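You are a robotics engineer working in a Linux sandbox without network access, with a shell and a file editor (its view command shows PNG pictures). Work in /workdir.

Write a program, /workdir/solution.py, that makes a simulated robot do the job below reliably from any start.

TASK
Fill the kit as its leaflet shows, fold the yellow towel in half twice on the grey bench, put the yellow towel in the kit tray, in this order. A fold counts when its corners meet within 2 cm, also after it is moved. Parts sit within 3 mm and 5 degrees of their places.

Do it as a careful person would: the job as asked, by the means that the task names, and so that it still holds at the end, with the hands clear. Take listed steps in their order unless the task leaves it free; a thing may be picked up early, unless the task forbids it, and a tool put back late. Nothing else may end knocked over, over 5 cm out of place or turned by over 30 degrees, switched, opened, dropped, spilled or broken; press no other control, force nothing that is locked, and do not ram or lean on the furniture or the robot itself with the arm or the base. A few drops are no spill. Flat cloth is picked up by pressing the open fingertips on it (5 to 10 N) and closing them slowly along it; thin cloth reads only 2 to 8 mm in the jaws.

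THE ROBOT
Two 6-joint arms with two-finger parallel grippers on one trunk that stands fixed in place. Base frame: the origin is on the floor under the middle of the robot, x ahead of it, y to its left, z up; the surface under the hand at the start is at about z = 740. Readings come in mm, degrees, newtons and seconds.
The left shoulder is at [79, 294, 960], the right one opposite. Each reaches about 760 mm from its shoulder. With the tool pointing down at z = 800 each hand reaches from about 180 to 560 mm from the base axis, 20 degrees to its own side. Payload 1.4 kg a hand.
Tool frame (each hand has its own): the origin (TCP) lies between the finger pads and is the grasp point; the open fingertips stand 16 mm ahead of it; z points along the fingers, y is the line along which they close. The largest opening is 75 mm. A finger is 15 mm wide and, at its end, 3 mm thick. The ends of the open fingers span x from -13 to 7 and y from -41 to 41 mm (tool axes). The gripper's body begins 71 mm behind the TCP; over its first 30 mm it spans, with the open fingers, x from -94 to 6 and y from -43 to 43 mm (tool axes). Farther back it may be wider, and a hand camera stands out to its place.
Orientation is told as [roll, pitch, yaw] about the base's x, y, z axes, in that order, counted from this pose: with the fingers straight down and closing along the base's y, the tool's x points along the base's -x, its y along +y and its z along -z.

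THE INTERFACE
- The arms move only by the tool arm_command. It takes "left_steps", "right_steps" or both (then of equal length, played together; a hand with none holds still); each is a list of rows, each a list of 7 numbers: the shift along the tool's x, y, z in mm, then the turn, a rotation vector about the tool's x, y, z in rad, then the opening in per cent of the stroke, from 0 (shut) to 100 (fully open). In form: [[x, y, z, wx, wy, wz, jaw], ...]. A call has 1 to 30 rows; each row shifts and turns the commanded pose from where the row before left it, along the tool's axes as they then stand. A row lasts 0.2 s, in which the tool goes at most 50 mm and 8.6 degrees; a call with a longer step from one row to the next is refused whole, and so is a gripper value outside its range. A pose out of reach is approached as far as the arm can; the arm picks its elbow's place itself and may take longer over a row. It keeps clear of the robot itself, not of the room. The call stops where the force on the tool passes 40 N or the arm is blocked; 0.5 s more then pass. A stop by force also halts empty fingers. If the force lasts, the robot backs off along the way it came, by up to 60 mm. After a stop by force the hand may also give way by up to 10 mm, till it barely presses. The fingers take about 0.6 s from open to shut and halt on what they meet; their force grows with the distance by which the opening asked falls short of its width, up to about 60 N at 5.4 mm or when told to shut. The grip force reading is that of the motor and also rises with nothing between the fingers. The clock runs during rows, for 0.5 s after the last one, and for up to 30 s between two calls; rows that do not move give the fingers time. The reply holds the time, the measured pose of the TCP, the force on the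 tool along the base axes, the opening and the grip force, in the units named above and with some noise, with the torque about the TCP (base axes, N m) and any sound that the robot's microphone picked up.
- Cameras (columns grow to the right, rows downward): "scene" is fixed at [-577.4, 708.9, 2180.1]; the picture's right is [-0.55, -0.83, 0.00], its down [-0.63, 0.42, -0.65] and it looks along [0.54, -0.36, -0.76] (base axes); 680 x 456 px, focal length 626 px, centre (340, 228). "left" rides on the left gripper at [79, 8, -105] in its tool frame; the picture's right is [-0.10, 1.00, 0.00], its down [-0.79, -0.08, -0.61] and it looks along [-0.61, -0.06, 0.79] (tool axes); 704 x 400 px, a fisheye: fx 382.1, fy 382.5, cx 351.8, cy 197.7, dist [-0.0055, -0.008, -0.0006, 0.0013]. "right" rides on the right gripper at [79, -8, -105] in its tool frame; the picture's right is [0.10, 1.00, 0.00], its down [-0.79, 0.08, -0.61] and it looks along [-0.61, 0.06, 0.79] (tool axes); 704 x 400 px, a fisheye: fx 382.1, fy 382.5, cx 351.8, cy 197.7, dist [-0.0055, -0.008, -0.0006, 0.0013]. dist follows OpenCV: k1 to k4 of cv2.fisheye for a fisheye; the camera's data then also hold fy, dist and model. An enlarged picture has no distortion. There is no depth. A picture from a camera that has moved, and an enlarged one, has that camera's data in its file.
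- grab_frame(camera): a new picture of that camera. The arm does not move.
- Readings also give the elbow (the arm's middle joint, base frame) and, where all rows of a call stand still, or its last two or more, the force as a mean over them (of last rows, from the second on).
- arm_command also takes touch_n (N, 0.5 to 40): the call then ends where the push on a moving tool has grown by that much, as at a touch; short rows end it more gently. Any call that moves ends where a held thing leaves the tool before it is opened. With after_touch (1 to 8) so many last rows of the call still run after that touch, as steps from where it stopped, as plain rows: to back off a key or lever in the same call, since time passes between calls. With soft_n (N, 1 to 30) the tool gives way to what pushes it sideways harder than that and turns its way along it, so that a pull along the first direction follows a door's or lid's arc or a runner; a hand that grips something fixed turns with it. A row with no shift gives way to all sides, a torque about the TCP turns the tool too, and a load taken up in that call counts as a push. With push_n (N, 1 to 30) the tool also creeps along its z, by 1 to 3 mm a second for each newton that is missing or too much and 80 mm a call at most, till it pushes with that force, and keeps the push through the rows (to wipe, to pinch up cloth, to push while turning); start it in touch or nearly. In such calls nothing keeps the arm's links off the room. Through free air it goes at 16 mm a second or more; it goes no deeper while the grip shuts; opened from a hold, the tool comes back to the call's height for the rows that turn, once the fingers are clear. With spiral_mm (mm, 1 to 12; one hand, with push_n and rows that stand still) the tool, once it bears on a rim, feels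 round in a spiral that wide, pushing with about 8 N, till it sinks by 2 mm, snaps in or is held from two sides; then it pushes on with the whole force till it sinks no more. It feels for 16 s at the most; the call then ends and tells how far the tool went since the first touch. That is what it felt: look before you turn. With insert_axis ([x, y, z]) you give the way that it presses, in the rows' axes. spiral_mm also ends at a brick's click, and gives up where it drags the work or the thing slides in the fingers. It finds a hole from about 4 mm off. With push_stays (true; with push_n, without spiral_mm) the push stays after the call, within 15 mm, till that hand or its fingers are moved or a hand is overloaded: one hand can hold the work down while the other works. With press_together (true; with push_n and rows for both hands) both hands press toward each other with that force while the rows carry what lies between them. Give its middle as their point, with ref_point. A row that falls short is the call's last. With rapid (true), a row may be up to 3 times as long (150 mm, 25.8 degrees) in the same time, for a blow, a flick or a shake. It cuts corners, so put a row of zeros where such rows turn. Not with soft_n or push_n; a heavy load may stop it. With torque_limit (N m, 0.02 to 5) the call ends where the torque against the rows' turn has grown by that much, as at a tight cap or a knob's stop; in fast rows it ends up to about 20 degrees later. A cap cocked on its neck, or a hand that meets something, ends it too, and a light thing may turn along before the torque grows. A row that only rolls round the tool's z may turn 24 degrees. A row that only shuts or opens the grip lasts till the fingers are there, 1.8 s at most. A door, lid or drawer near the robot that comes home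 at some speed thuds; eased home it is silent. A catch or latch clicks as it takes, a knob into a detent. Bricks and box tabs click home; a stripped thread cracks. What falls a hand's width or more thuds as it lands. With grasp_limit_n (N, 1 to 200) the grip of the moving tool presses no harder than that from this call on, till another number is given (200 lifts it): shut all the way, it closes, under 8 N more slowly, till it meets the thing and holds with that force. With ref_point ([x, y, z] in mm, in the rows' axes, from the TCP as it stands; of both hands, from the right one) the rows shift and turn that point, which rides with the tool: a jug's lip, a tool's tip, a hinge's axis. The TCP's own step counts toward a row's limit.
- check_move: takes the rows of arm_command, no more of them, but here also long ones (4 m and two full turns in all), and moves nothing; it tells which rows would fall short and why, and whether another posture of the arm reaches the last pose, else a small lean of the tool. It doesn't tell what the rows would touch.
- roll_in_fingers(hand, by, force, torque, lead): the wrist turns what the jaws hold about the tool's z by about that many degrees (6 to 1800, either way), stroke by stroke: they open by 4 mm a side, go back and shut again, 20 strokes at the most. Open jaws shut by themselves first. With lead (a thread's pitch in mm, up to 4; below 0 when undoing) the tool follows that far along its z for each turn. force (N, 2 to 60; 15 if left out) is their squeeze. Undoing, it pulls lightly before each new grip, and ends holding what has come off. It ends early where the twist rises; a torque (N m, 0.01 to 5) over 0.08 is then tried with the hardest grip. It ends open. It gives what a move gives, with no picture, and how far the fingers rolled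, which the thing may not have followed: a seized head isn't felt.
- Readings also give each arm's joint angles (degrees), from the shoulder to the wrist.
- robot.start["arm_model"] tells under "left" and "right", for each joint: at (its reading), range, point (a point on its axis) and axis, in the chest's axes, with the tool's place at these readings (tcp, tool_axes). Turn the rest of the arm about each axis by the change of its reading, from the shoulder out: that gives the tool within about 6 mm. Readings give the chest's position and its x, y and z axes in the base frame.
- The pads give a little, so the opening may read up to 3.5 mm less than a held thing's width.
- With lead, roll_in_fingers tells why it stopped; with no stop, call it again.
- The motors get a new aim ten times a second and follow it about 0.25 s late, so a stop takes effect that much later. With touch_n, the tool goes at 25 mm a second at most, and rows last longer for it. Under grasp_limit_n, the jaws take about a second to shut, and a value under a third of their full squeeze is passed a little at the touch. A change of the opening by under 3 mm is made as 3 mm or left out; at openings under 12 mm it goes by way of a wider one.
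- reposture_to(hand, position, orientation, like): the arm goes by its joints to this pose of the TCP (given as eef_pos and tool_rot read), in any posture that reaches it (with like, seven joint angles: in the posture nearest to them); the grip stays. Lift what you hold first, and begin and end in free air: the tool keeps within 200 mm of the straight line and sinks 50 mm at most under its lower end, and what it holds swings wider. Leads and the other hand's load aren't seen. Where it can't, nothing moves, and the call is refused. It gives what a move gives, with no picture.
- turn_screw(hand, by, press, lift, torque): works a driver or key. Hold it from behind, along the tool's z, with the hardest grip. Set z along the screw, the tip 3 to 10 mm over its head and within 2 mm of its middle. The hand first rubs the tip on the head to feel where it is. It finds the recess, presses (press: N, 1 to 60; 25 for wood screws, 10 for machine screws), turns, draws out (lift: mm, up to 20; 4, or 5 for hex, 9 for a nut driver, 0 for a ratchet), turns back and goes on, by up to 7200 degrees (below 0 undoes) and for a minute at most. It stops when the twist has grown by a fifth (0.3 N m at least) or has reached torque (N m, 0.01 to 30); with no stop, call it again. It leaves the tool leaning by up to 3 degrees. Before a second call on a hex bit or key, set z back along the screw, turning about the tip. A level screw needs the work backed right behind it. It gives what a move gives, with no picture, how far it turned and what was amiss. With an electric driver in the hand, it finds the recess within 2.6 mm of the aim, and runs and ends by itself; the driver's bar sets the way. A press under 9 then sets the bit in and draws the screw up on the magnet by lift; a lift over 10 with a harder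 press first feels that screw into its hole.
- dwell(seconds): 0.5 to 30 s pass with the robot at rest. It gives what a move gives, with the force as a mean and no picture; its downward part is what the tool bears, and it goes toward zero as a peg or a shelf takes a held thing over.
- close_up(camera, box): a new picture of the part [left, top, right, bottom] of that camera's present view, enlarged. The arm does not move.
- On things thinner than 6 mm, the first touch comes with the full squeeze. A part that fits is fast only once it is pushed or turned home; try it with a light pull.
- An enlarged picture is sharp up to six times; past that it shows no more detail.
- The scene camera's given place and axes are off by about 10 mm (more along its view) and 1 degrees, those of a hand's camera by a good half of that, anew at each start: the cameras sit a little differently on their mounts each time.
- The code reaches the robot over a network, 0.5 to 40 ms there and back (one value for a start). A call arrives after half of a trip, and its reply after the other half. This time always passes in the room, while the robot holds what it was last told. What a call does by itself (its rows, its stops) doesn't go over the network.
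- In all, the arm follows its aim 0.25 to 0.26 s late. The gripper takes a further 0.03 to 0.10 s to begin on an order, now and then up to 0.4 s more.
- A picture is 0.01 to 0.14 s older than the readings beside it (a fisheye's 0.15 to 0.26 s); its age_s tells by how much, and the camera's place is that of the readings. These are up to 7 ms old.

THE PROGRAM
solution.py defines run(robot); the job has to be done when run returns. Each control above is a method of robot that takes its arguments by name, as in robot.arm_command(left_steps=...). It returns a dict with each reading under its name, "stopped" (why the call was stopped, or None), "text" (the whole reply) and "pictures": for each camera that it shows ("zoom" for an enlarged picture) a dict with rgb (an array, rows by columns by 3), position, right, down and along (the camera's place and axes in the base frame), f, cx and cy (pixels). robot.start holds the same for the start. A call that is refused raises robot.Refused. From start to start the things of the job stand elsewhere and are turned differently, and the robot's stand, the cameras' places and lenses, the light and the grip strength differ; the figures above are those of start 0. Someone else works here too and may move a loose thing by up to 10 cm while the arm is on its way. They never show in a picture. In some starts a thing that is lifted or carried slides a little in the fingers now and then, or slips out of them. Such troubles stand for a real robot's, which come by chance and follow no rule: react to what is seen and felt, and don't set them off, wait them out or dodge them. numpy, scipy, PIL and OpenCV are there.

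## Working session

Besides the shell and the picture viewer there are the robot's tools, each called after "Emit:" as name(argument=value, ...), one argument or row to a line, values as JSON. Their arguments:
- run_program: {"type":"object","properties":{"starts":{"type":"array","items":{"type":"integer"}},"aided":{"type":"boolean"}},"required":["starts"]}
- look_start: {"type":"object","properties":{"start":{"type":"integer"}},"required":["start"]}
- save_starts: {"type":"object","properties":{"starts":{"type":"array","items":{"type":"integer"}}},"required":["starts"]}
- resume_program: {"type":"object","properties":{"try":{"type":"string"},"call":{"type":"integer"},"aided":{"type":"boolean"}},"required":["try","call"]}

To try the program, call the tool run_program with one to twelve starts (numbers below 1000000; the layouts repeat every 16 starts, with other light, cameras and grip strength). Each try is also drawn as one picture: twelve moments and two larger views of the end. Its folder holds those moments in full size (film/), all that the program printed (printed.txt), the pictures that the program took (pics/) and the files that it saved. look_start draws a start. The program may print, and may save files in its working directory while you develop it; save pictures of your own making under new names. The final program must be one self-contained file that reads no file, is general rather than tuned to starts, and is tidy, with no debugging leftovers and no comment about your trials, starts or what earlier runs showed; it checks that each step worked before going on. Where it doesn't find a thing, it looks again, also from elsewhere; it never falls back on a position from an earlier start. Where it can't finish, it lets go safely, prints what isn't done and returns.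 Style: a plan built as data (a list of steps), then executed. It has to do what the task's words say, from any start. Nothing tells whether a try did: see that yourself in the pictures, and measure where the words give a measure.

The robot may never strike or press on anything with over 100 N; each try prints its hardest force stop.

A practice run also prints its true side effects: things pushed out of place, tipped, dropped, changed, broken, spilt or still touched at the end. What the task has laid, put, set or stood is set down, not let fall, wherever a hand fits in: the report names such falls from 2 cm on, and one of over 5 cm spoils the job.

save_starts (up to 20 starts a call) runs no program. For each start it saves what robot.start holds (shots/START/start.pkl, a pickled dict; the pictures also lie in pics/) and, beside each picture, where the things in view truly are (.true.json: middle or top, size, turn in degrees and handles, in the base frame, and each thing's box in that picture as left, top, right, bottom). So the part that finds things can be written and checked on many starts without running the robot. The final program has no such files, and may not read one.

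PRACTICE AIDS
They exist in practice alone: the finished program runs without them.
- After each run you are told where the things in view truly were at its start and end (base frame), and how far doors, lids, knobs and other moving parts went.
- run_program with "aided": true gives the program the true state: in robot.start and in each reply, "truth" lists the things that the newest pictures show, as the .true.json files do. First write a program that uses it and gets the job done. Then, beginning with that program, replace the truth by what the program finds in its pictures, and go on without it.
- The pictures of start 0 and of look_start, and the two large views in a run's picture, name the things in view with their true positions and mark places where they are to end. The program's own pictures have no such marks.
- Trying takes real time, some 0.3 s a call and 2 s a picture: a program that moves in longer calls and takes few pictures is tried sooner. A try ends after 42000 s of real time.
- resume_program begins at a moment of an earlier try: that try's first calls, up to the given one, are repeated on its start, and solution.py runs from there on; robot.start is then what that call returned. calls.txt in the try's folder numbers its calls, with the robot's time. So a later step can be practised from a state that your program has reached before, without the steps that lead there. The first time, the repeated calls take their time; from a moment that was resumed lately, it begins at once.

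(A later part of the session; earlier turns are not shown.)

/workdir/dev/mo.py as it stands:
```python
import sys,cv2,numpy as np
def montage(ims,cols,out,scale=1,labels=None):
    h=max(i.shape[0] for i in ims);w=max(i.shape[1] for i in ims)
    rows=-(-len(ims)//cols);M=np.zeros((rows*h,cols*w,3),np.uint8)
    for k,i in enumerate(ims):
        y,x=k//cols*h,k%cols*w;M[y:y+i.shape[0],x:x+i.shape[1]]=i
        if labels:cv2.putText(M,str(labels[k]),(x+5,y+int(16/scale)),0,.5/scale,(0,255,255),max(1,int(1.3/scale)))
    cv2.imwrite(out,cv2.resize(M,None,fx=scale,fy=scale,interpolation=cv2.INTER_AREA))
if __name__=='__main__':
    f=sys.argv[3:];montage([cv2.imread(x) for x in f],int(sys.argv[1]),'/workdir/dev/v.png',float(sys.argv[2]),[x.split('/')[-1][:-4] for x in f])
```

```bash
cd /workdir && cat src/i_fold.py src/j_plan.py
```

```text
# ---------------------------------------------------------------- folding the towel

MOST_HANGINGS = 26


def ahead(work, x, y, yaw=0.0):
    """The frame on the bench that faces as the robot does, so far ahead and to the left of the point between its shoulders."""
    return pose(raised((work.left.shoulder + work.right.shoulder) / 2), yawed(work.facing)) @ pose([x, y, 0], yawed(yaw))


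def open_ground(work):
    """How far ahead the middle of the open towel has to lie, to be clear of the bench's edge."""
    return max(apply(inverse(ahead(work, 0, 0)), raised(BENCH[0]))[0] * 0.75 + 240, 360)


def slide_tray(work, goal):
    """Take the tray by its side wall and slide it to this pose."""
    arm, wall = work.right, np.array([-15, TRAY_WALL / 2 - TRAY_HALF[1], 11])
    work.park(work.left)
    for _ in range(4):
        refind_tray(work, arm)
        distance, angle = gap(work.tray, goal)
        if distance < 12 and angle < 5:
            return
        leans = np.arange(-20, 45, 4)
        grips = tip_pose(wall, hand_axes(0, leans))
        room = np.min([hand_room(work, arm, tray @ grips, 30) for tray in (work.tray, goal)], 0)
        grip = grips[np.argmax(np.minimum(room, 1) - 0.01 * abs(leans))]
        arm.jaw = 30
        work.swing(arm, shifted(work.tray @ grip, 35 * UP))
        work.move({arm: [work.tray @ grip]}, step=10)
        work.set_jaws({arm: 0}, grasp_limit_n=40)
        if arm.width > TRAY_WALL / 3:
            work.move({arm: [goal @ grip]}, step=12, rest=1)
            work.settle({arm: goal @ grip}, 4)
            work.bear_down([arm], 0)
            work.tray = levelled(arm.tool @ inverse(grip))
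        work.set_jaws({arm: 30})
        work.move({arm: [shifted(arm.tool, 50 * UP)]}, step=15)
    raise Failure("the tray would not slide")


def make_room(work):
    """Slide the tray to the right, out of the way of the towel."""
    y = np.clip(ahead(work, 380, -400)[1, 3], BENCH[0, 1] + 0.75 * TRAY_HALF[1], 0)
    slide_tray(work, pose([0, y, 0]))


def trail_out(work):
    """Lift the towel by the corner that stands out most, or failing that anywhere, and trail it out across the bench.

    What only the right hand can reach is just brought over to the left one.
    """
    shape = work.towel
    middle = shape.points.mean(0)
    corners = sorted(shape.corners(), key=lambda corner: corner.doubt - length(corner.tip - middle) / 20 + work.random.uniform())
    spots = [(corner.tip, corner.inward) for corner in corners] + [(tip, heading(middle - tip)) for tip in shape.points[::30]]
    for arm, (tip, inward) in itertools.product(work.arms, spots):
        side = np.sign(wrapped(inward - work.facing))
        tools = plan_pinch(work, [tip + 46 * toward(inward)], [inward], [inward - 90 * side], 40, [arm])
        if tools:
            break
    else:
        raise Failure("the towel cannot be reached")
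    log('trail', told(tools), tip, round(inward))
    pinch(work, tools)
    hanger, hang = Hanger(work, tools, inward), 1.28 * TOWEL_SIDE
    end = ahead(work, 370, -110, 90) if side > 0 else ahead(work, 430, 400, -105)
    hanger.go([at_height(blend(hanger.frame, end @ pose([hang, 0, 0]), 0.4), 180)])
    hanger.lay_out(end, hang, hang + 50)


def hang_out(work, tools, trailing):
    """Lift the towel by two spots of its rim, stretch it and lay it down again, toward the robot or away from it."""
    pinch(work, tools)
    hanger, hang = Hanger(work, tools, trailing), TOWEL_SIDE - 50
    middle = ahead(work, open_ground(work), 50, 180 * (abs(wrapped(trailing - work.facing)) > 90))
    hanger.go([at_height(blend(hanger.frame, middle, share), share * (hang + 70)) for share in (0.35, 1)])
    middle = work.outward(work.left, middle, max(hanger.tighten() / 2 - 150, 0))
    hanger.lay_out(middle @ pose([-105, 0, 0]), hang, hang + 50)


def rim_grips(work):
    """Pinches for both hands on the towel's trailing rim, with the heading from them into the cloth; or None."""
    for ends in work.towel.chords(PINCH_INSET)[:40]:
        inward = heading(ends[1] - ends[0]) + 90
        slant = wrapped(inward - work.facing, 180)
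        tools = abs(slant) < 70 and plan_pinch(work, ends, [inward - 12, inward + 12], [work.facing + slant] * 2, 50)
        if tools:
            log('pair', ends.round().ravel(), round(length(ends[1] - ends[0])), round(inward), told(tools))
            return tools, inward
    return None


def leeway(work):
    """By how much a flaw in the outline is forgiven, once it has outlasted many hangings."""
    return 1.5 * max(work.hangings - MOST_HANGINGS / 2, 0)


def lies_open(work):
    """Whether all four corners of the towel lie out, whatever pleats are left where it was held."""
    first, *trailed, last = work.towel.quadrangle()
    breadth = min(length(trailed[0].tip - trailed[1].tip) - 12, length(first.tip - last.tip))
    return work.towel.share > 0.72 and breadth > TOWEL_SIDE - 55 - leeway(work)


def spread_towel(work):
    """Lift the towel and lay it out again till it lies open; where that gets nowhere, begin afresh from a corner."""
    see_towel(work)
    in_vain = 0
    while work.hangings < MOST_HANGINGS:
        grips = work.towel.share > 0.32 and in_vain < 3 and rim_grips(work)
        if grips:
            hang_out(work, *grips)
        else:
            trail_out(work)
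        see_towel(work)
        if lies_open(work):
            return
        in_vain = in_vain + (work.towel.share < 0.7) if grips else 0
        mark(work)
    raise Failure("the towel would not lie open")


def smooth_towel(work):
    """Draw the open towel flat along its diagonals, till its outline is the full rectangle.

    A corner that stays turned in lies under the cloth, where no stroke reaches it; then the towel is turned over.
    """
    strokes = np.zeros(2)
    while True:
        corners = work.towel.quadrangle()
        tips = np.array([corner.tip for corner in corners])
        slacks = TOWEL_DIAGONAL - length(tips[:2] - tips[2:])
        dog_ears = np.reshape([work.towel.dog_ear(corner) > leeway(work) for corner in corners], (2, 2)).any(0)
        log('slacks', slacks[:2], [round(work.towel.dog_ear(corner)) for corner in corners])
        if max(slacks.max() - 2, slacks.mean() + 2, work.towel.rectangle()[2]) < 10 + leeway(work) and not dog_ears.any():
            closeups(work)
            return
        diagonal = np.argmax(slacks + 15 * dog_ears - 5 * strokes)
        if strokes[diagonal] == (2 if dog_ears[diagonal] else 3) or strokes.sum() == 5:
            grips = dog_ears[diagonal] and slacks[diagonal] < 40 and rim_grips(work)
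            if grips:
                log('FLIP')
                hang_out(work, grips[0], grips[1] + 180)
            raise Failure("the towel does not lie flat")
        smooth(work, corners[diagonal::2], max(slacks[diagonal] + 6, 0), ahead(work, open_ground(work), 50)[:2, 3])
        strokes[diagonal] += 1
        see_towel(work)


def uncurl_corners(work):
    """See that no corner of the flat towel stands up, since it would be tucked under in folding."""
    for span in (34, 30, 40):
        heights = zip(work.towel.quadrangle(), tip_heights(work))
        curled = [corner for corner, height in heights if height > 7]
        if not curled:
            return
        for corner in curled:
            uncurl(work, corner, span)
        see_towel(work)
        smooth_towel(work)


def fold_once(work):
    """Lift the towel by its middle line with both hands and lay it down doubled, the crease toward the robot."""
    frame, size, _ = work.towel.rectangle()
    width, depth = TOWEL_SIDES if size[1] < TOWEL_SIDE - 2 else TOWEL_SIDES[::-1]
    places, axis = [], heading(frame[:3, 0])
    # The second fold will push the upper right corner out a little, so that one is left short.
    for y, allowance in ((36 - width / 2, 3), (width / 2 - 36, 0)):
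        held, trailed = work.towel.extent(frame, y)
        # What is missing of the length lies mostly in pleats where the towel was held.
        places.append(apply(frame, [(held + trailed) / 2 - (depth - trailed + held) / 4 + allowance, y, 0]))
    tools = plan_pinch(work, places, [axis] * 2, [(axis - 90, axis + 90)] * 2, 10)
    if tools is None:
        raise Failure("the open towel cannot be reached")
    pinch(work, tools, 50, 2)
    log('F1', told(tools), tips(work, frame), rel(frame))
    work.towel_size = np.array([depth / 2, width])
    hanger = Hanger(work, work.arms, work.facing)
    hanger.widen(8)
    end = ahead(work, open_ground(work) / 2 + 105, 10)
    hanger.double(end, depth / 2 - 20, 225, 40)
    work.set_jaws({arm: 18 for arm in work.arms})
    hanger.go([end @ twist([-35, 0, 35, 0, -40, 0])], 12)
    hanger.withdraw()


def raise_ridge(work):
    """Pinch the doubled towel at the middle of its crease and draw that back, which raises a ridge through both layers.

    A pinch anywhere else would catch only the upper layer.
    """
    arm, (frame, (width, _), _) = work.right, work.towel.rectangle()
    bite, *stations = ({arm: frame @ tip_pose([x - width / 2, 2, z], hand_axes(0, 15))} for x, z in ((16, 0), (16, 36), (-24, 36)))
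    log('F2', told(bite), rel(frame))
    pinch(work, bite, 56, 2)
    glide(work, stations, 9, 1)
    work_jaws(work, [arm], 40)
    log('ridge', tips(work, frame)[1], rel(frame))
    full(work, arm)
    work.move({arm: [shifted(arm.aim, 60 * UP)]}, step=15)
    see_towel(work, 3.0)
    if work.towel.rectangle()[1][1] > work.towel_size[1] - 45:
        raise Failure("no ridge has risen")


def way_in(work, distance, z):
    """Where the right hand holds the folded towel at this distance from its place in the bay."""
    return work.tray @ pose(BAY_MIDDLE + [12, distance - 56, z], yawed(90))


def fold_again(work):
    """Lift the doubled towel by its ridge and lay it down doubled again, the new crease toward the tray.

    The crease is left standing up, so that the fingers can take all four layers again.
    """
    arm, (frame, size, _), (width, depth) = work.right, work.towel.rectangle(), work.towel_size
    end, leans = way_in(work, 228, 3), np.arange(0, 41, 4)
    start = end @ pose([205, 0, 140], yawed(-90))
    grips = tip_pose([16, 3, 11], hand_axes(0, leans))
    room = np.min([hand_room(work, arm, place @ grips) for place in (frame, start)], 0)
    grip = frame @ grips[np.argmax(np.minimum(room, 3) - 0.01 * leans)]
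    hover(work, {arm: grip}, 62)
    work.move({arm: [grip]}, 9, 1)
    work.settle({arm: grip})
    full(work, arm)
    clamp(work, [arm])
    log('grip', told({arm: grip}), tips(work, frame)[1], rel(frame))
    full(work, arm)
    if arm.width < 2.5 * LAYER:
        raise Failure("the fingers did not catch both layers")
    work.towel_size = np.array([depth / 2, width])
    hanger = Hanger(work, [arm], heading(frame[:3, 1]))
    hanger.double(end, size[1] / 2 + 3, 205, 0)
    hanger.go([end], 4, 1)
    full(work, arm)
    work_jaws(work, [arm], 12)
    arm.jaw = 40
    hanger.go([end @ twist([-2, 0, 9, 0, -18, 0])], 5, 1)
    full(work, arm)


def check_fold(work):
    """See that the towel's outline is the rectangle that the first fold should have left."""
    see_towel(work, 3.0)
    _, size, stray = work.towel.rectangle()
    closeups(work)
    if abs(size - work.towel_size).max() > 14 or stray > 12:
        raise Failure("the towel's corners do not meet")


def check_stack(work):
    """See that the twice folded towel has straight and square edges where it lies free of the right hand."""
    hand = pose(raised(apply(work.right.tool, FINGERTIP * UP)), yawed(work.towel_trailing))
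    see_towel(work, 5.0, beyond=hand @ pose([45, 0, 0]))
    _, size, stray = work.towel.rectangle()
    closeups(work)
    if abs(size - work.towel_size)[1] > 14 or stray > 12:
        raise Failure("the towel's corners do not meet")


def stow_towel(work):
    """Take the folded towel by its crease and draw it over the tray's wall into the bay."""
    arm = work.right
    work.park(work.left)
    full(work, arm)
    work.move({arm: [shifted(arm.aim, -4 * UP)]})
    clamp(work, [arm])
    full(work, arm)
    if not holds(arm):
        raise Failure("the fingers did not catch the folded towel")
    hanger = Hanger(work, [arm], heading(way_in(work, 0, 0)[:3, 0]))
    hanger.go([way_in(work, *station) for station in ((240, 50), (205, 86), (135, 86), (65, 58), (0, 24))], 12, 1)
    work_jaws(work, hanger.hands, 20, hanger.frame[:3, 3] - 100 * UP)
    hanger.go([hanger.frame @ pose([-x, 0, z]) for x, z in ((40, 20), (65, 58))], 8)
    say(work, 'out')
    work.expect_towel(work.tray @ pose(BAY_MIDDLE, yawed(90)), [-130, -120], [130, 120])


def check_tray(work):
    """See that the towel lies inside the tray's bay, still folded."""
    for _ in range(3):
        see_towel(work, TRAY_FLOOR + 5, convex=True)
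        _, size, stray = work.towel.rectangle()
        inside = abs(apply(inverse(work.tray), raised(work.towel.points)) - BAY_MIDDLE).max() < TRAY_HALF[1]
        closeups(work)
        if inside and max(*abs(size - work.towel_size), stray) < 18:
            return
    raise Failure("the towel does not lie folded in the bay")


def fetch_tray(work):
    """Slide the tray back to where it was found."""
    if gap(work.tray, np.eye(4))[0] > 12:
        slide_tray(work, np.eye(4))


# ---------------------------------------------------------------- the plan

def let_go(work):
    """Lower whatever the hands hold, release it and rise clear."""
    for arm in work.arms:
        arm.forget_command()
    laden = [arm for arm in work.arms if holds(arm)]
    if laden:
        overhang = BENCH[0, 0] + 150 - min(arm.tool[0, 3] for arm in laden)
        if work.towel is not None and overhang > 0:
            busy = [arm for arm in work.arms if not work.is_parked(arm)]
            work.move({arm: [shifted(arm.tool, [overhang, 0, 10])] for arm in busy or laden}, step=20)
        lowered = {arm: [at_height(arm.tool, min(arm.tool[2, 3], GRIP_HEIGHT - PAD_AHEAD))] for arm in laden}
        work.move(lowered, step=10, touch_n=12)
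        work.set_jaws({arm: arm.width + JAW_SPARE if work.towel is None else 60 for arm in laden})
    low = [arm for arm in work.arms if arm.tool[2, 3] < 80]
    if low:
        work.move({arm: [drawn_back(arm.tool), at_height(work.outward(arm, drawn_back(arm.tool), 60 * (len(low) - 1)), 110)]
                   for arm in low}, step=12)
    part_arms(work)


def part_arms(work):
    """Take the arms apart in small steps, each the way that gains most room."""
    shifts = 30 * np.array(list(itertools.product((-1, 0, 1), (-1, 0, 1), (0, 1))))
    for arm, other in [work.arms, work.arms[::-1]] * 5:
        tools = shifted(arm.tool, shifts)
        room = arms_apart((arm, tools), (other, other.tool[None]))[:, 0]
        if room.min() > 20:
            return
        work.move({arm: [tools[np.argmax(room - crowding(hand_room(work, arm, tools)))]]}, step=15)


def clear_hands(work):
    for arm in work.arms:
        work.park(arm)


@dataclass(frozen=True)
class Step:
    """One step of the plan. When it fails, the work is taken up again `back` steps before it."""

    task: str
    action: Callable
    arguments: tuple = ()
    back: int = 0
    tries: int = 2


JOB = [
    Step("find the kit tray", find_tray),
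    Step("calibrate the left arm", calibrate_arm, ("left",)),
    Step("calibrate the right arm", calibrate_arm, ("right",)),
    Step("find the leaflet", find_leaflet),
    Step("read the leaflet", read_leaflet, back=1),
    Step("find the kit's parts", find_parts),
    Step("put the ink jars in their pockets", fill_pockets, ("jar",), back=1, tries=3),
    Step("put the stamps in their pockets", fill_pockets, ("stamp",), back=2, tries=3),
    Step("check the kit", check_kit, back=3, tries=3),
    Step("slide the tray aside", make_room),
    Step("spread the towel", spread_towel, tries=8),
    Step("smooth the towel", smooth_towel, back=1, tries=12),
    Step("lay the towel's corners down", uncurl_corners, back=2, tries=8),
    Step("fold the towel once", fold_once, back=3, tries=5),
    Step("check the first fold", check_fold, back=4, tries=6),
    Step("raise a ridge across the doubled towel", raise_ridge, back=1, tries=5),
    Step("fold the towel again", fold_again, back=6, tries=5),
    Step("check the second fold", check_stack, back=7, tries=6),
    Step("put the towel in the tray", stow_towel, back=8, tries=6),
    Step("check the towel in the tray", check_tray, back=9, tries=4),
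]
TIDYING = [
    Step("slide the tray back", fetch_tray),
    Step("take the hands clear", clear_hands),
]


def execute(work, plan):
    """Work through the plan; returns the steps that are left undone."""
    position, failures = 0, Counter()
    while position < len(plan):
        step = plan[position]
        try:
            step.action(work, *step.arguments)
            position += 1
        except (Failure, work.robot.Refused) as trouble:
            print(f"Trouble in the step '{step.task}': {trouble}.")
            let_go(work)
            failures[step] += 1
            if failures[step] == step.tries:
                break
            position -= step.back
    return plan[position:]


def run(robot):
    work = Workplace(robot)
    undone = execute(work, JOB) + execute(work, TIDYING)
    print("Not done: " + "; ".join(step.task for step in undone) if undone else "The job is done.")
```

```bash
cd /workdir && cat src/b_tray.py src/c_cell.py
```

```text
# ---------------------------------------------------------------- the tray

TRAY_HALF = np.array([166.0, 114.0])
TRAY_RIM, TRAY_FLOOR, TRAY_WALL = 26.0, 5.0, 6.0
FOAM_TOP, FOAM_END = 17.0, -58.0
FOAM_MIDDLE, FOAM_HALF = np.array([-109.0, 0.0, FOAM_TOP]), np.array([51.0, 108.0])
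BAY_MIDDLE = np.array([54.0, 0.0, TRAY_FLOOR])
PART_HEIGHT = 40.0
HALF_WIDTH = {"jar": 17.0, "stamp": 14.0}
POCKET_PLAY = 1.0
POCKETS = ([("jar", np.array([-85.0, y])) for y in (64, 0, -64)]
           + [("stamp", np.array([-136.0, y])) for y in (78, 26, -26, -78)])


def section(kind, count=20):
    """Points round a jar's or a stamp's section of half width 1, with their outward normals."""
    if kind == "jar":
        points = toward(np.arange(count) * 360 / count)
        return points, points
    normals = np.repeat(toward(np.arange(4) * 90), count // 4, 0)
    return normals + np.tile(np.linspace(-0.75, 0.75, count // 4), 4)[:, None] * left_of(normals), normals


def straight_edge(first, last, z, bright_side):
    count = int(length(np.subtract(last, first)) / 6)
    return np.c_[raised(np.linspace(first, last, count), z), np.tile(raised(bright_side), (count, 1))]


def tray_edges(eye, taken):
    """The tray's edges that `eye` sees past the parts in the pockets `taken`.

    Each row holds a point and the direction of the edge's brighter side.
    """
    (x, y), (inner_x, inner_y) = TRAY_HALF, TRAY_HALF - TRAY_WALL
    lines = [([-inner_x, 4 - inner_y], [-inner_x, inner_y - 4], [-1, 0]),
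             ([FOAM_END, 4 - inner_y], [FOAM_END, inner_y - 4], [1, 0])]
    if inner_x - eye[0] > eye[2] / 4:
        lines.append(([inner_x, 6 - inner_y], [inner_x, inner_y - 6], [1, 0]))
    for side in (-1, 1):
        lines += [([4 - x, side * y], [x - 4, side * y], [0, -side]),
                  ([side * x, 4 - y], [side * x, y - 4], [-side, 0]),
                  ([4 - inner_x, side * inner_y], [FOAM_END - 4, side * inner_y], [0, side])]
        if inner_y - side * eye[1] > eye[2] / 4:
            lines.append(([FOAM_END + 15, side * inner_y], [inner_x - 8, side * inner_y], [0, side]))
    edges = [straight_edge(first, last, TRAY_RIM, bright) for first, last, bright in lines]
    for kind, middle in POCKETS:
        half = HALF_WIDTH[kind] + POCKET_PLAY
        shape, normals = section(kind)
        points = middle + half * shape
        for z, other in ((FOAM_TOP, TRAY_FLOOR), (TRAY_FLOOR, FOAM_TOP)):
            slope = (eye[:2] - points) / (eye[2] - z)
            past = np.linalg.norm(points + slope * (other - z) - middle, 2 if kind == "jar" else np.inf, axis=1)
            rim = points + slope * (TRAY_RIM - z)
            seen = (past < half - 0.3) & (abs(rim - FOAM_MIDDLE[:2]) < FOAM_HALF - 2).all(1)
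            edges.append(np.c_[raised(points, z), raised(-normals)][seen])
    edges = np.vstack(edges)
    for middle, z in itertools.product(taken, np.linspace(FOAM_TOP, TRAY_FLOOR + PART_HEIGHT, 3)):
        sight = eye - edges[:, :3]
        edges = edges[length(edges[:, :2] + sight[:, :2] * (z - edges[:, 2:3]) / sight[:, 2:] - middle) > 22]
    return edges


def edge_normals(view, frame, edges):
    """Pixels of the edge points and the direction across each edge in the picture."""
    points, sides = edges[:, :3], edges[:, 3:6]
    along = edges[:, 6:9] if edges.shape[1] > 6 else np.cross(sides, UP)
    pixels, ahead, aside = (view.project(apply(frame, points + 0.5 * step)) for step in (0, along, sides))
    across = unit(left_of(ahead - pixels))
    return pixels, across * np.sign(np.sum(across * (aside - pixels), 1))[:, None]


def seek_edges(image, clear, pixels, across, reach):
    """Offset of the strongest rise near each pixel (of the strongest change, in a colour image)."""
    offsets = np.arange(-reach - 1, reach + 1.01, 0.5)
    places = pixels[:, None] + offsets[:, None] * across[:, None]
    values = sample(image, places)
    rise, offsets = values[:, 2:] - values[:, :-2], offsets[1:-1]
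    rise = length(rise) if rise.ndim == 3 else rise
    peak = np.argmax((rise * np.exp(-0.5 * (offsets / reach) ** 2))[:, 1:-1], 1) + 1
    strength = rise[np.arange(len(peak)), peak]
    weights = np.clip(rise - 0.4 * strength[:, None], 0, None) * (abs(offsets - offsets[peak, None]) < 2.1)
    visible = sample(clear, places).min(1) > 0.99
    return weights @ offsets / (weights.sum(1) + 1e-9), visible & (strength > 5), visible


def fit_edges(view, image, frame, model, reaches, freedom, close=0.8):
    """Move `frame` till the model's edges lie on those of the image.

    `freedom` tells how far each shift and turn of the frame may be expected to go. Returns the
    frame, the number of edge points that fit within `close` pixels and their share of those in view.
    """
    guess, change = frame, np.zeros(6)
    stiffness = np.diag(0.1 / np.maximum(freedom, 1e-4) ** 2)
    for reach in reaches:
        edges = model(apply(inverse(frame), view.eye))
        pixels, across = edge_normals(view, frame, edges)
        offsets, found, visible = seek_edges(image, view.clear, pixels, across, reach)
        if found.sum() < 12:
            return guess, 0, 0.0
        points, across, aims = edges[found, :3], across[found], (pixels + across * offsets[:, None])[found]
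        for _ in range(3):
            trials = [guess @ twist(change + step) for step in np.vstack([np.zeros(6), 0.01 * np.eye(6)])]
            misses = np.sum((aims - view.project(apply_each(np.array(trials), points))) * across, -1)
            slopes, miss = (misses[0] - misses[1:]) / 0.01, misses[0]
            weighted = slopes / (1 + (4 * miss / reach) ** 2)
            change += np.linalg.solve(weighted @ slopes.T + stiffness, weighted @ miss - stiffness @ change)
        frame = guess @ twist(change)
    fitting = int(np.sum(abs(miss) < close))
    return frame, fitting, fitting / visible.sum()


def brightness(rgb):
    return cv2.GaussianBlur(rgb[..., :2].mean(-1).astype(np.float32), (0, 0), 0.7)


def track_tray(view, guess, reaches, taken=(), freedom=(30, 30, 30, 6, 6, 6)):
    """The tray's pose in this picture, or None if it isn't near the guess."""
    frame, fitting, share = fit_edges(view, brightness(view.rgb), guess, lambda eye: tray_edges(eye, taken),
                                      reaches, freedom)
    view.dbg = (fitting, round(share, 2))
    return frame if fitting > 90 and share > 0.62 or fitting > 45 and share > 0.85 else None


def tray_template(yaw, step, taken):
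    """The dark foam with its pale rim and pockets, from above."""
    points = grid([-140, -140], [140, 140], step) @ yawed(yaw)[:2, :2] + FOAM_MIDDLE[:2]
    off = abs(points - FOAM_MIDDLE[:2]) - FOAM_HALF
    inside, pale = off.max(-1) < TRAY_WALL, off.max(-1) > 0
    for kind, middle in POCKETS:
        pale |= length(points - middle) < HALF_WIDTH[kind]
    for middle in taken:
        inside &= length(points - middle) > 22
    template = inside * (pale - pale[inside].mean())
    return template.astype(np.float32), inside.astype(np.float32)


def search_tray(view, taken=(), step=5.0):
    """The tray's pose from anywhere in this picture, or None."""
    points = raised(grid(view.eye[:2] - 550, view.eye[:2] + 550, step), FOAM_TOP)
    colours, seen = view.colours(points)
    if not seen.any():
        return None
    plan = brightness(np.where(seen[..., None], colours, np.median(colours[seen])))
    matches = []
    for yaw in range(0, 360, 6):
        template, inside = tray_template(yaw, step, taken)
        mean, square = (cv2.filter2D(plan ** power, -1, inside / inside.sum()) for power in (1, 2))
        score = cv2.filter2D(plan, -1, template) / np.sqrt(np.maximum(square - mean ** 2, 0) + 200)
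        best = np.unravel_index(np.argmax(score), score.shape)
        matches.append((score[best], pose(points[best], yawed(yaw)) @ pose(-FOAM_MIDDLE)))
    matches.sort(key=lambda match: -match[0])
    for (_, guess), first in itertools.product(matches[:5], (8, 16)):
        frame = track_tray(view, guess, (first, first, 8, 6, 4, 3, 2, 2), taken)
        if frame is not None:
            return frame
    return None


# ---------------------------------------------------------------- the workplace

BENCH = np.array([[-200.0, -440.0], [420.0, 800.0]])
LEAFLET_LEAN, LEAFLET_HEIGHT = 30.0, 275.0


class Workplace(Rig):
    """The robot together with what it knows of the bench."""

    def __init__(self, robot):
        super().__init__(robot)
        self.tray = np.eye(4)
        self.leaflet = None
        self.orders = []
        self.parts = {}
        self.filled = set()
        self.towel = None
        self.towel_size = None
        self.towel_trailing = 0.0
        self.hangings = 0
        self.towel_area = raised(grid([-170, 170], [150, 550], 30)).reshape(-1, 3)
        self.random = np.random.default_rng(0)

    @property
    def taken(self):
        return [order.place for order in self.filled]

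    @property
    def facing(self):
        return heading(self.right.stand[:3, 0])

    def expect_towel(self, frame, low, high):
        self.towel_trailing = heading(frame[:3, 0])
        self.towel_area = apply(frame, raised(grid(low, high, 30))).reshape(-1, 3)

    def leaflet_room(self, points):
        """Distance of points from the leaflet; till it is found, from all the space behind the tray."""
        if self.leaflet is None:
            return TRAY_HALF[0] + 0.25 * points[..., 2] - points[..., 0]
        foot, half_width = self.leaflet
        x, y, z = np.moveaxis(apply(inverse(foot), points), -1, 0)
        lean = np.radians(LEAFLET_LEAN)
        return outside(z * np.sin(lean) - x * np.cos(lean), abs(y) - half_width, z - LEAFLET_HEIGHT)

    def tray_room(self, points):
        x, y, z = np.moveaxis(apply(inverse(self.tray), points), -1, 0)
        beyond = outside(abs(x) - TRAY_HALF[0], abs(y) - TRAY_HALF[1])
        walls = np.minimum(abs(beyond + TRAY_WALL / 2), abs(x - FOAM_END - TRAY_WALL / 2)) - TRAY_WALL / 2
        return np.min([outside(beyond, z - TRAY_FLOOR), outside(beyond, x - FOAM_END, z - FOAM_TOP),
                       outside(np.maximum(beyond, walls), z - TRAY_RIM)], 0)

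    def drawn_in(self, arm, bearing, z=200.0):
        return pose(raised(arm.shoulder[:2] + 300 * toward(bearing), z), hand_axes(bearing))

    def route(self, arm, goal, floor):
        """A way to the pose through free air above `floor`, with the hand drawn in if need be."""
        first, last = (at_height(tool, max(tool[2, 3], floor)) for tool in (arm.tool, goal))
        bearings = [arm.bearing(tool[:3, 3]) for tool in (first, last)]
        near, far = (self.drawn_in(arm, bearing, floor + 20) for bearing in bearings)
        high = [self.drawn_in(arm, bearing) for bearing in bearings]
        routes, other = [], self.other(arm)
        for detour in ([], [near], [far], high[:1], high[1:], high):
            path = arm.joint_path([first, *detour, last])
            path[:, 2, 3] = np.maximum(path[:, 2, 3], floor)
            room = np.min([self.leaflet_room(apply_each(path, arm.outline(arm.width))).min(1) - 45,
                           arm.body_room(path) - 5, arms_apart((arm, path), (other, other.tool[None]))[:, 0] - 25], 0)
            routes.append((np.maximum(-room, 0).max() + 4 * len(routes), [first, *path, goal]))
        return min(routes, key=lambda route: route[0])[1]

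    def swing(self, arm, goal, floor=110.0):
        """Go to a pose through free air; returns whether the hand got there."""
        for extra in (0, 0, 50):
            self.move({arm: self.route(arm, goal, floor + extra)}, rest=2)
            if gap(arm.tool, goal)[0] < 14:
                return True
            log('RESYNC', gap(arm.tool, goal))
            arm.forget_command()
        return False

    def reach(self, arm, goal, floor=110.0):
        if not self.swing(arm, goal, floor):
            raise Failure(f"the {arm.hand} hand did not get where it was sent")

    def outward(self, arm, tool, distance):
        """The pose shifted to the arm's own side."""
        return shifted(tool, distance * unit(arm.shoulder - self.other(arm).shoulder))

    def parking(self, arm):
        return self.drawn_in(arm, self.facing + (65 if arm is self.left else -65), 220)

    def is_parked(self, arm):
        return gap(arm.tool, self.parking(arm))[0] < 40

    def park(self, arm):
        """Fold the arm away to its own side."""
        if not self.is_parked(arm):
            self.reach(arm, self.parking(arm))

    def lookouts(self, arm, count=30000):
        """A random choice of tool poses in free air from which the camera can look round."""
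        bearing = np.radians(self.random.uniform(-110, 110, count))
        reach, z = self.random.uniform(170, 620, count), self.random.uniform(110, 400, count)
        places = np.c_[arm.pivot[:2] + reach[:, None] * toward(np.degrees(bearing)), BENCH_HEIGHT + z]
        wrists = self.random.uniform([-65, -45, -110], [20, 45, 110], (count, 3))
        axes = turn(bearing[:, None] * UP) @ Rotation.from_euler("YXZ", wrists, degrees=True).as_matrix()
        tools = arm.stand @ pose(places, axes @ FINGERS_DOWN)
        tools = tools[arm.slack(tools) > 5]
        points = apply_each(tools, arm.outline(arm.width))
        free = (points[..., 2] > 90) & (self.leaflet_room(points) > 45)
        tools, other = tools[free.all(1) & (arm.body_room(tools) > 35)], self.other(arm)
        return tools[arms_apart((arm, tools), (other, other.tool[None]))[:, 0] > 50]

    @staticmethod
    def in_sight(arm, tools, points, border=12):
        """For each tool pose, which of the points its camera would have in plain view."""
        lens = arm.lens
        lens.frame, lens.clear = arm.mount, np.ones_like(lens.clear)
        for hull in gripper_hulls(arm.width):
            lens.hide(hull, border + 8)
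        pixels = lens.pixels(apply_each(inverse(tools @ arm.mount), points))
        inside = ((pixels > border) & (pixels < lens.size - border)).all(-1)
        columns, rows = np.moveaxis(np.clip(pixels, 0, lens.size - 1).astype(int), -1, 0)
        return inside & (lens.clear[rows, columns] > 0)

    def face(self, arm, points, border=20, within=400, normal=UP, steepness=0.7, aslant=False):
        """Take the camera to where it sees most of the points, squarely or aslant from its own side; returns which it sees."""
        tools = self.lookouts(arm)
        sight = (tools @ arm.mount)[:, None, :3, 3] - points
        squareness = unit(sight) @ normal
        seen = self.in_sight(arm, tools, points, border) & (length(sight) < within) & (squareness > steepness)
        effort = length(arm.angles_for(tools) - arm.angles_for(arm.tool))
        slant = unit(sight) @ unit(arm.shoulder - self.other(arm).shoulder)
        best = np.argmax((seen * (1 + squareness + aslant * slant)).mean(1) - 0.02 * effort)
        if seen[best].any():
            self.swing(arm, tools[best])
            self.call("dwell", seconds=0.5)
        return seen[best]

    def survey(self, arm, points, most, **wishes):
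        """Pictures that between them show the points."""
        for _ in range(most):
            seen = self.face(arm, points, **wishes)
            if seen.any():
                yield self.look(arm)
            if seen.all() or not seen.any():
                return
            points = points[~seen]


def find_tray(work):
    """Look round for the tray, and found the bench frame on it."""
    work.set_jaws({arm: 0 for arm in work.arms})
    work.park(work.left)
    arm = work.right
    for reach, bearing in itertools.product((260, 350), (30, -10, 55, -45)):
        place = raised(arm.shoulder[:2] + reach * toward(bearing), 230)
        work.move({arm: arm.joint_path([arm.tool, pose(place, hand_axes(bearing - 25))])}, rest=2)
        view = work.look(arm)
        tray = search_tray(view)
        if tray is not None:
            arm.calibrate([(view.read_frame, inverse(tray) @ view.frame)])
            work.left.rough_stand = arm.rough_stand
            work.left.set_errors(work.left.errors)
            return
    raise Failure("the kit tray is nowhere to be seen")


def foam_marks(work):
    return apply(work.tray, raised(grid([-160, -108], [-52, 108], 27), FOAM_TOP)).reshape(-1, 3)


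def calibrate_arm(work, hand, wanted=10):
    """Learn the arm's errors by looking at the tray from many postures."""
    arm, other = work.arms if hand == "left" else work.arms[::-1]
    work.park(other)
    marks = foam_marks(work)
    sightings, visited = [], [arm.angles_for(arm.tool)]
    for _ in range(3 * wanted):
        tools = work.lookouts(arm)
        sight = (tools @ arm.mount)[:, :3, 3] - marks.mean(0)
        tools = tools[(length(sight) < 400) & (unit(sight)[:, 2] > 0.7)]
        tools = tools[np.argsort(-work.in_sight(arm, tools, marks, 20).mean(1), kind="stable")[:60]]
        angles = arm.angles_for(tools)
        novelty = length((angles[:, None] - visited) * [2, 1, 1, 1, 1.5, 0.7]).min(1)
        visited.append(angles[np.argmax(novelty)])
        work.swing(arm, tools[np.argmax(novelty)])
        view = work.look(arm)
        tray = track_tray(view, work.tray, (14, 9, 6, 4, 3, 2, 2)) if sightings else None
        tray = search_tray(view) if tray is None else tray
        if tray is None:
            log('cal lost')
            continue
        sightings.append((view.read_frame, work.tray @ inverse(tray) @ view.frame))
        misfit = arm.calibrate(sightings)
        if misfit.max() > 4:
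            log('cal pop', hand, len(sightings), misfit.round(1))
            sightings.pop(int(np.argmax(misfit)))
            arm.calibrate(sightings)
        if len(sightings) == wanted:
            log('cal', hand, misfit.round(1))
            arm.calibrated = True
            return
    raise Failure(f"the {hand} arm could not be calibrated on the tray")


def refind_tray(work, arm):
    """Look where the tray stands now."""
    for shift in ([0, 0, 0], [0, -90, 0], [0, 90, 0], [90, 0, 0]):
        work.face(arm, foam_marks(work) + shift, border=50, within=450)
        view = work.look(arm)
        tray = track_tray(view, work.tray, (12, 8, 5, 3, 2, 2), work.taken)
        tray = search_tray(view, work.taken) if tray is None else tray
        if tray is not None:
            log('refind', tray[:3, 3], heading(tray[:3, 0]))
            work.tray = levelled(tray)
            return
    raise Failure("the kit tray was lost from sight")
```

```bash
cd /workdir && cat dev/dbg.py; cat dev/t3.py; cat dev/mock.py; cat dev/v7.py
```

```text
import pickle, time
np.set_printoptions(precision=1,suppress=True,linewidth=200)
_T0=time.time()
def log(*a):
    import re
    t=' '.join(map(str,a));t=re.sub(r'np\.\w+|array|, dtype=\w+|[()]','',t);t=re.sub(r'(\.\d\d)\d+',r'\1',t);t=re.sub(r' +',' ',t).replace('[ ','[').replace(' ]',']')
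    with open('out.txt','a') as f:print(f'{getattr(Rig,"n",0)}:',t,file=f)
_call=Rig.call;Rig.n=0;SETTLE=[];Rig.truth={};VIEWS=[]
def _dcall(self,control,**k):
    r=_call(self,control,**k);Rig.n+=1;self.last=r
    for t in r.get('truth') or []:
        if 'centre' in t:Rig.truth[t['name']]=t
    if r.get('stopped') and 'touch' not in str(r['stopped']):log('STOP',r['stopped'])
    if 'out of reach' in r.get('text',''):log('REACH',[l[:11]+l[56:190] for l in r['text'].split('\n') if 'out of reach' in l],*([[np.degrees(a.angles_for(a.aim)).round() for a in self.arms],arms_apart(*[(a,a.aim[None]) for a in self.arms])] if 'other arm' in r['text'] else []))
    return r
Rig.call=_dcall
_look=Rig.look
def _dlook(self,arm,at=None):
    v=_look(self,arm,at);d=dict(v.__dict__);d['clear']=(v.clear>0);VIEWS.append(dict(view=d,n=Rig.n,hand=arm.hand,tool=arm.tool,width=arm.width,truth=dict(Rig.truth),T0=getattr(Rig,'T0',None),tag=getattr(self,'tag','')));return v
Rig.look=_dlook
def save_state(w,f='state.pkl'):
    pickle.dump(dict(arms=[(a.rough_stand,a.errors) for a in w.arms],truth=Rig.truth,extra={k:v for k,v in w.__dict__.items() if k in('tray','leaflet','bench')}),open(f,'wb'))
def save_views():
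    for v in VIEWS:
        d=v['view'];d['rgb']=cv2.imencode('.jpg',d['rgb'],[cv2.IMWRITE_JPEG_QUALITY,97,cv2.IMWRITE_JPEG_SAMPLING_FACTOR,cv2.IMWRITE_JPEG_SAMPLING_FACTOR_444])[1];d['clear']=cv2.imencode('.png',np.uint8(d['clear']))[1]
    pickle.dump(VIEWS,open('views.pkl','wb'))
def load_state(w,S):
    for a,(r,e) in zip(w.arms,S['arms']):a.rough_stand=r;a.set_errors(e);a.calibrated=True
    w.__dict__.update(S['extra']);Rig.truth.update(S['truth'])
def TT():
    t=Rig.truth['kit tray'];return inverse(pose([*t['centre'][:2],740],yawed(t['yaw']+90)))
import traceback
def guarded(f):
    def run(robot):
        try:f(robot)
        except Failure as e:log('FAILURE',e)
        except Exception:open('out.txt','a').write(traceback.format_exc()[-900:])
        finally:save_views();log('real time',round(time.time()-_T0))
    return run

import os,hashlib
def startup(robot):
    w=Workplace(robot);key=hashlib.md5(robot.start['pictures']['scene']['rgb'][::40,::40].tobytes()[:0]+repr((robot.start['pictures']['scene']['position'],robot.start['left_eef_pos'])).encode()).hexdigest()[:8];f=f'/workdir/dev/cal/{key}.pkl'
    if os.path.exists(f):
        load_state(w,pickle.load(open(f,'rb')));w.set_jaws({a:0 for a in w.arms});w.park(w.left)
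    else:
        find_tray(w)
        for h in HANDS:calibrate_arm(w,h)
        save_state(w,f)
    return w
def C():return apply(Rig.T0,Rig.truth['yellow towel']['own_corners']).round().astype(int) if 'yellow towel' in Rig.truth else np.zeros(0)
def CC():
    c=C()
    if not len(c):return ''
    if np.ptp(c[:,:2],axis=0).max()<60:
        return f'{c[0].tolist()} {(c[1:]-c[0]).tolist()} SPREAD {length(c[:,None]-c).max():.0f}'.replace(', ',',')
    return str(c.tolist()).replace(', ',',')
SNAP={}
def snap(w,a,r=50):
    w.tag='end';w.look(a,apply(a.tool,np.array(list(itertools.product((-r*.8,r*.8),(-r,r),(16,))))+[15,0,0]))
def peek(w,p=None,r=200):
    S=View(pickle.load(open(SCENE,'rb'))['pictures']['scene'])
    p=np.mean([apply(a.tool,[0,0,16]) for a in w.arms if not w.is_parked(a)],0) if p is None else p
    c=S.project(apply(inverse(w.right.stand),p));h=r*626/1800
    pic=w.call('close_up',camera='scene',box=[int(c[0]-1.4*h),int(c[1]-h),int(c[0]+1.4*h),int(c[1]+h)])['pictures']['zoom']
    v=View(pic);d=dict(v.__dict__);d['clear']=v.clear>0;VIEWS.append(dict(view=d,n=Rig.n,hand='scene',truth=dict(Rig.truth),T0=Rig.T0,tag='snap'))
SCENE='/workdir/shots/0/start.pkl'
def full(w,*arms):
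    for a in arms:w.tag='snap';w.look(a)
def say(w,t,extra=None):
    log(t,*[f'{a.width}/{a.squeeze}N z{apply(a.tool,[0,0,16])[2]:.0f}' for a in w.arms],CC() if extra is None else [e.round() for e in extra.values()])
    if t in SNAP.get(Rig.k,''):peek(w)
    if t.upper() in SNAP.get(Rig.k,''):full(w,*w.arms)
def show(w):
    s=w.towel;f,size,stray=s.rectangle()
    log('shape',round(s.share,2),f[:2,3].round(),round(heading(f[:3,0])),size.round(),round(stray),[round(c.bluntness) for c in s.quadrangle()] if stray<30 else '',CC())
def mark(w):
    checkpoint(w,Rig.k,'mark')
    if time.time()-_T0>getattr(Rig,'cap',9999):raise Failure('CAP')
def _key(r):return '/workdir/dev/cp/%.1f_%.0f_%.0f.pkl'%(r['clock'],*[np.round(sum(r[h+'_eef_pos'])/5) for h in HANDS])
def checkpoint(w,k,name):
    r=w.call('dwell',seconds=.5);rb=w.robot;w.robot=None
    import io,sys
    S=dict(w=_plain(w),n=Rig.n,k=k,truth=Rig.truth,T0=getattr(Rig,'T0',None),pos=r['left_eef_pos']+r['right_eef_pos']);pickle.dump(S,open(_key(r),'wb'));pickle.dump(S,open(f'cp{Rig.n}.pkl','wb'));w.robot=rb;log('CP next',k,name,'t',r['clock'],round(time.time()-_T0))
def _plain(w):
    d=dict(w.__dict__);d.pop('last',0);d.pop('left');d.pop('right');d['arms']=[{**a.__dict__,'lens':{**a.lens.__dict__,'rgb':None,'clear':np.uint8(a.lens.clear)}} for a in w.arms]
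    d['orders']=[o.__dict__ for o in w.orders];d['parts']={w.orders.index(o):p.__dict__ for o,p in w.parts.items()};d['filled']=[w.orders.index(o) for o in w.filled];d['towel']=w.towel and w.towel.__dict__;return d
def _mk(c,d):o=c.__new__(c);o.__dict__.update(d);return o
def _work(d):
    w=_mk(Workplace,d);w.left,w.right=w.arms=[_mk(Arm,{**a,'lens':_mk(View,a['lens'])}) for a in d['arms']];w.orders=[_mk(Part,o) for o in d['orders']]
    w.parts={w.orders[i]:_mk(Part,p) for i,p in d['parts'].items()};w.filled={w.orders[i] for i in d['filled']};w.towel=d['towel'] and _mk(Shape,d['towel']);return w
def restore(robot):
    import glob
    r=robot.start
    if r['clock']==0:
        Rig.truth.update({t['name']:t for t in r.get('truth') or [] if 'centre' in t})
        w=startup(robot)
        if Rig.truth:Rig.T0=TT()
        return w,0
    L=[pickle.load(open(f,'rb')) for f in glob.glob('/workdir/dev/cp/*.pkl') if abs(float(f.split('/')[-1].split('_')[0])-r['clock'])<.35]
    S=min(L,key=lambda S:length(np.subtract(S['pos'],r['left_eef_pos']+r['right_eef_pos'])));w=_work(S['w']);w.robot=robot;[a.note(r) for a in w.arms];Rig.n=S['n'];Rig.truth.update(S['truth']);Rig.T0=S['T0'];return w,S['k']
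def steps(robot,first=None,last=99,fails=99,snaps={},cap=1900):
    SNAP.update(snaps);Rig.cap=cap
    w,k=restore(robot);k=max(k,3) if first is None else first;L=JOB+TIDYING;F=Counter()
    w.__dict__.setdefault('towel_area',raised(grid([-170,170],[150,550],30)).reshape(-1,3));w.__dict__.setdefault('towel_trailing',0);w.__dict__.setdefault('hangings',0);w.towel and w.towel.__dict__.setdefault('trailing',0);w.__dict__.setdefault('towel_size',np.array([320,335]))
    while k<min(len(L),last):
        s=L[k];Rig.k=k
        try:s.action(w,*s.arguments);k+=1
        except (Failure,robot.Refused) as e:
            log('FAIL',s.task,e);let_go(w);F[s]+=1;k-=s.back
            if F[s]==s.tries or sum(v for q,v in F.items() if q.action not in(smooth_towel,spread_towel) and L.index(q)>8)>=fails:last=0
        checkpoint(w,k,s.action.__name__)
        if time.time()-_T0>cap and k<13:log('CAP');break
    return w

def rel(f):return str(apply(inverse(f),apply(Rig.T0,Rig.truth['yellow towel']['own_corners'])).round().astype(int).tolist()).replace(', ',',') if 'yellow towel' in Rig.truth else ''
def told(T):return T and [(a.hand[0],*[round(v) for v in Rotation.from_matrix(t[:3,:3]@FINGERS_DOWN).as_euler('ZXY',degrees=True)[[0,2,1]]*[1,-1,1]]) for a,t in T.items()]
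def tips(w,f):return [apply(inverse(f)@a.tool,16*UP).round() for a in w.arms]
def closeups(w):
    f,size,_=w.towel.rectangle();w.tag='close';a=min(w.arms,key=w.is_parked)
    w.look(a,raised(np.r_[w.towel.points-25,w.towel.points+25,w.towel.points+[25,-25],w.towel.points-[25,-25]]));VIEWS[-1].update(outline=w.towel.points,k=Rig.k);w.tag=''
    if Rig.k in(17,19):
        q=w.towel.quadrangle()[1];p=raised(q.apex+18*toward(q.inward)+45*np.array([[1,1],[1,-1],[-1,1],[-1,-1]]),5)
        w.face(a,p,within=330,normal=unit(np.r_[-toward(q.inward-30),.9]),steepness=.5);w.tag='slant';w.look(a,p);w.tag='';VIEWS[-1].update(outline=w.towel.points,k=Rig.k)
exec(open('mock.py').read())
def shaped(r,n):
    import glob
    w=cp(r,max(k for k in [int(f.split('cp')[-1][:-4]) for f in glob.glob(f'../runs/{r}/cp*.pkl')] if k<=n))
    w.towel.points=[l for l in views(r) if 'shape' in l and l['n']<=n][-1]['shape'];w.towel.free=np.ones(len(w.towel.points),bool);return w
if __name__=='__main__':
  _e=eased
  def eased(w,t,*a):
    o=_e(w,t,*a);print('   ',[(a.hand[0],apply(t[a],16*UP).round().tolist(),round(gap(t[a],o[a])[1]),round(float(a.slack(o[a]))),round(float(hand_room(w,a,o[a][None])[0])),round(float(w.leaflet_room(apply(t[a],16*UP))))) for a in t if t[a][0,3]>50]);return o
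  for r,n,sl in(('165_start37',496,34),('165_start37',683,22),('165_start37',554,65),('165_start41',562,16)):
    w=shaped(r,n);q=w.towel.quadrangle();d=int((abs(wrapped(q[0].inward+45,180))>45)^(r[-1]=='1'))
    print(r,n,ahead(w,open_ground(w),50)[:2,3],w.leaflet[0][:2,3],heading(w.leaflet[0][:3,0]))
    smooth(w,q[1-d::2],sl,ahead(w,open_ground(w),50)[:2,3])
exec(open('/workdir/dev/sol.py').read())
SETTLE=[];PATH=[]
def _play(self,rows,**k):
    for a,v in rows.items():
        a.jaw=v[-1,6]*STROKE/100;a.read_tool=a.forward_kinematics(a.inverse_kinematics(a.command)-a.lead);a.width=max(a.jaw,4.4*(k.get('grasp_limit_n')!=200));a.squeeze=9*(a.jaw<1)
Rig.play=_play
def full(*a):pass
closeups=mark=show=full
def see_towel(*a,**k):pass
def tips(w,f):return [apply(inverse(f)@a.tool,16*UP).round() for a in w.arms]
def cps(run,k):return [int(l.split(':')[0]) for l in open(f'/workdir/runs/{run}/out.txt') if f'CP next {k} ' in l]
import sys,os
exec(open('/workdir/dev/sol.py').read())
from mo import montage
ims=[];lab=[]
for a in sys.argv[4:]:
    s,ns=a.split(':');r=f'{sys.argv[1]}_start{s}';V=[l for l in views(r) if l['tag']=='towel']
    for n in ns.split(','):
        k=max(i for i,l in enumerate(V) if l['n']<=int(n));j=k
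        while j>0 and 'shape' not in V[j-1]:j-=1
        for l in V[j:k+1][:int(os.environ.get('M',2))]:
            v=l['view'];im=np.ascontiguousarray(v.rgb[...,::-1])
            if 'shape' in V[k]:cv2.polylines(im,[np.int32(v.project(raised(V[k]['shape'],2)))],True,(255,0,0),1)
            ims.append(im);lab.append(f"s{s} {l['n']} ({k-j+1})")
montage(ims,int(sys.argv[2]),'v.png',float(sys.argv[3]),lab)
```

```bash
cd /workdir && grep -n "def balanced" -A22 src/d_parts.py; grep -n "def chroma" -A8 src/d_parts.py; cd dev && M=4 python3 v7.py 165 3 0.7 36:472 39:491,536
```

```text
53:def balanced(work, view):
54-    """The picture in units of the bench's own grey."""
55-    points = grid(*BENCH, 8)
56-    colours, seen = view.colours(raised(points))
57-    seen &= (abs(points[..., 1] - work.tray[1, 3]) > TRAY_HALF[1] + 20) & (points[..., 0] < 220)
58-    seen &= colours[..., 2] > 0.4 * colours[..., 0]
59-    colours = colours[seen] if seen.sum() > 50 else view.rgb.reshape(-1, 3)
60-    blueness = (colours[:, 2] + 1.0) / (colours[:, 0] + 1.0)
61-    greyest = colours[(blueness >= np.percentile(blueness, 40)) & (blueness <= np.percentile(blueness, 80))]
62-    return (cv2.GaussianBlur(view.rgb, (0, 0), 0.6) / np.median(greyest, 0)).astype(np.float32)
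63-
64-
65-def top_outline(kind, count=40):
66-    shape, normals = section(kind, count)
67-    return np.c_[raised(HALF_WIDTH[kind] * shape, PART_HEIGHT), raised(normals)]
68-
69-
70-def outline_scores(plan, kind, yaw):
71-    """How well the outline of a part's top fits at each cell of a plan with 1 mm cells."""
72-    outline = top_outline(kind, 20).reshape(-1, 2, 3) @ yawed(yaw).T
73-    total, edges = 0, {}
74-    for (x, y, _), normal in outline:
75-        direction = round(float(heading(normal))) % 180
48:def chroma(colours):
49-    """Where colours lie on the colour wheel: hue as the direction, saturation as the length."""
50-    return colours @ toward(np.array([0, 120, 240])) / (colours.max(-1, keepdims=True) + 0.08)
51-
52-
53-def balanced(work, view):
54-    """The picture in units of the bench's own grey."""
55-    points = grid(*BENCH, 8)
56-    colours, seen = view.colours(raised(points))
```

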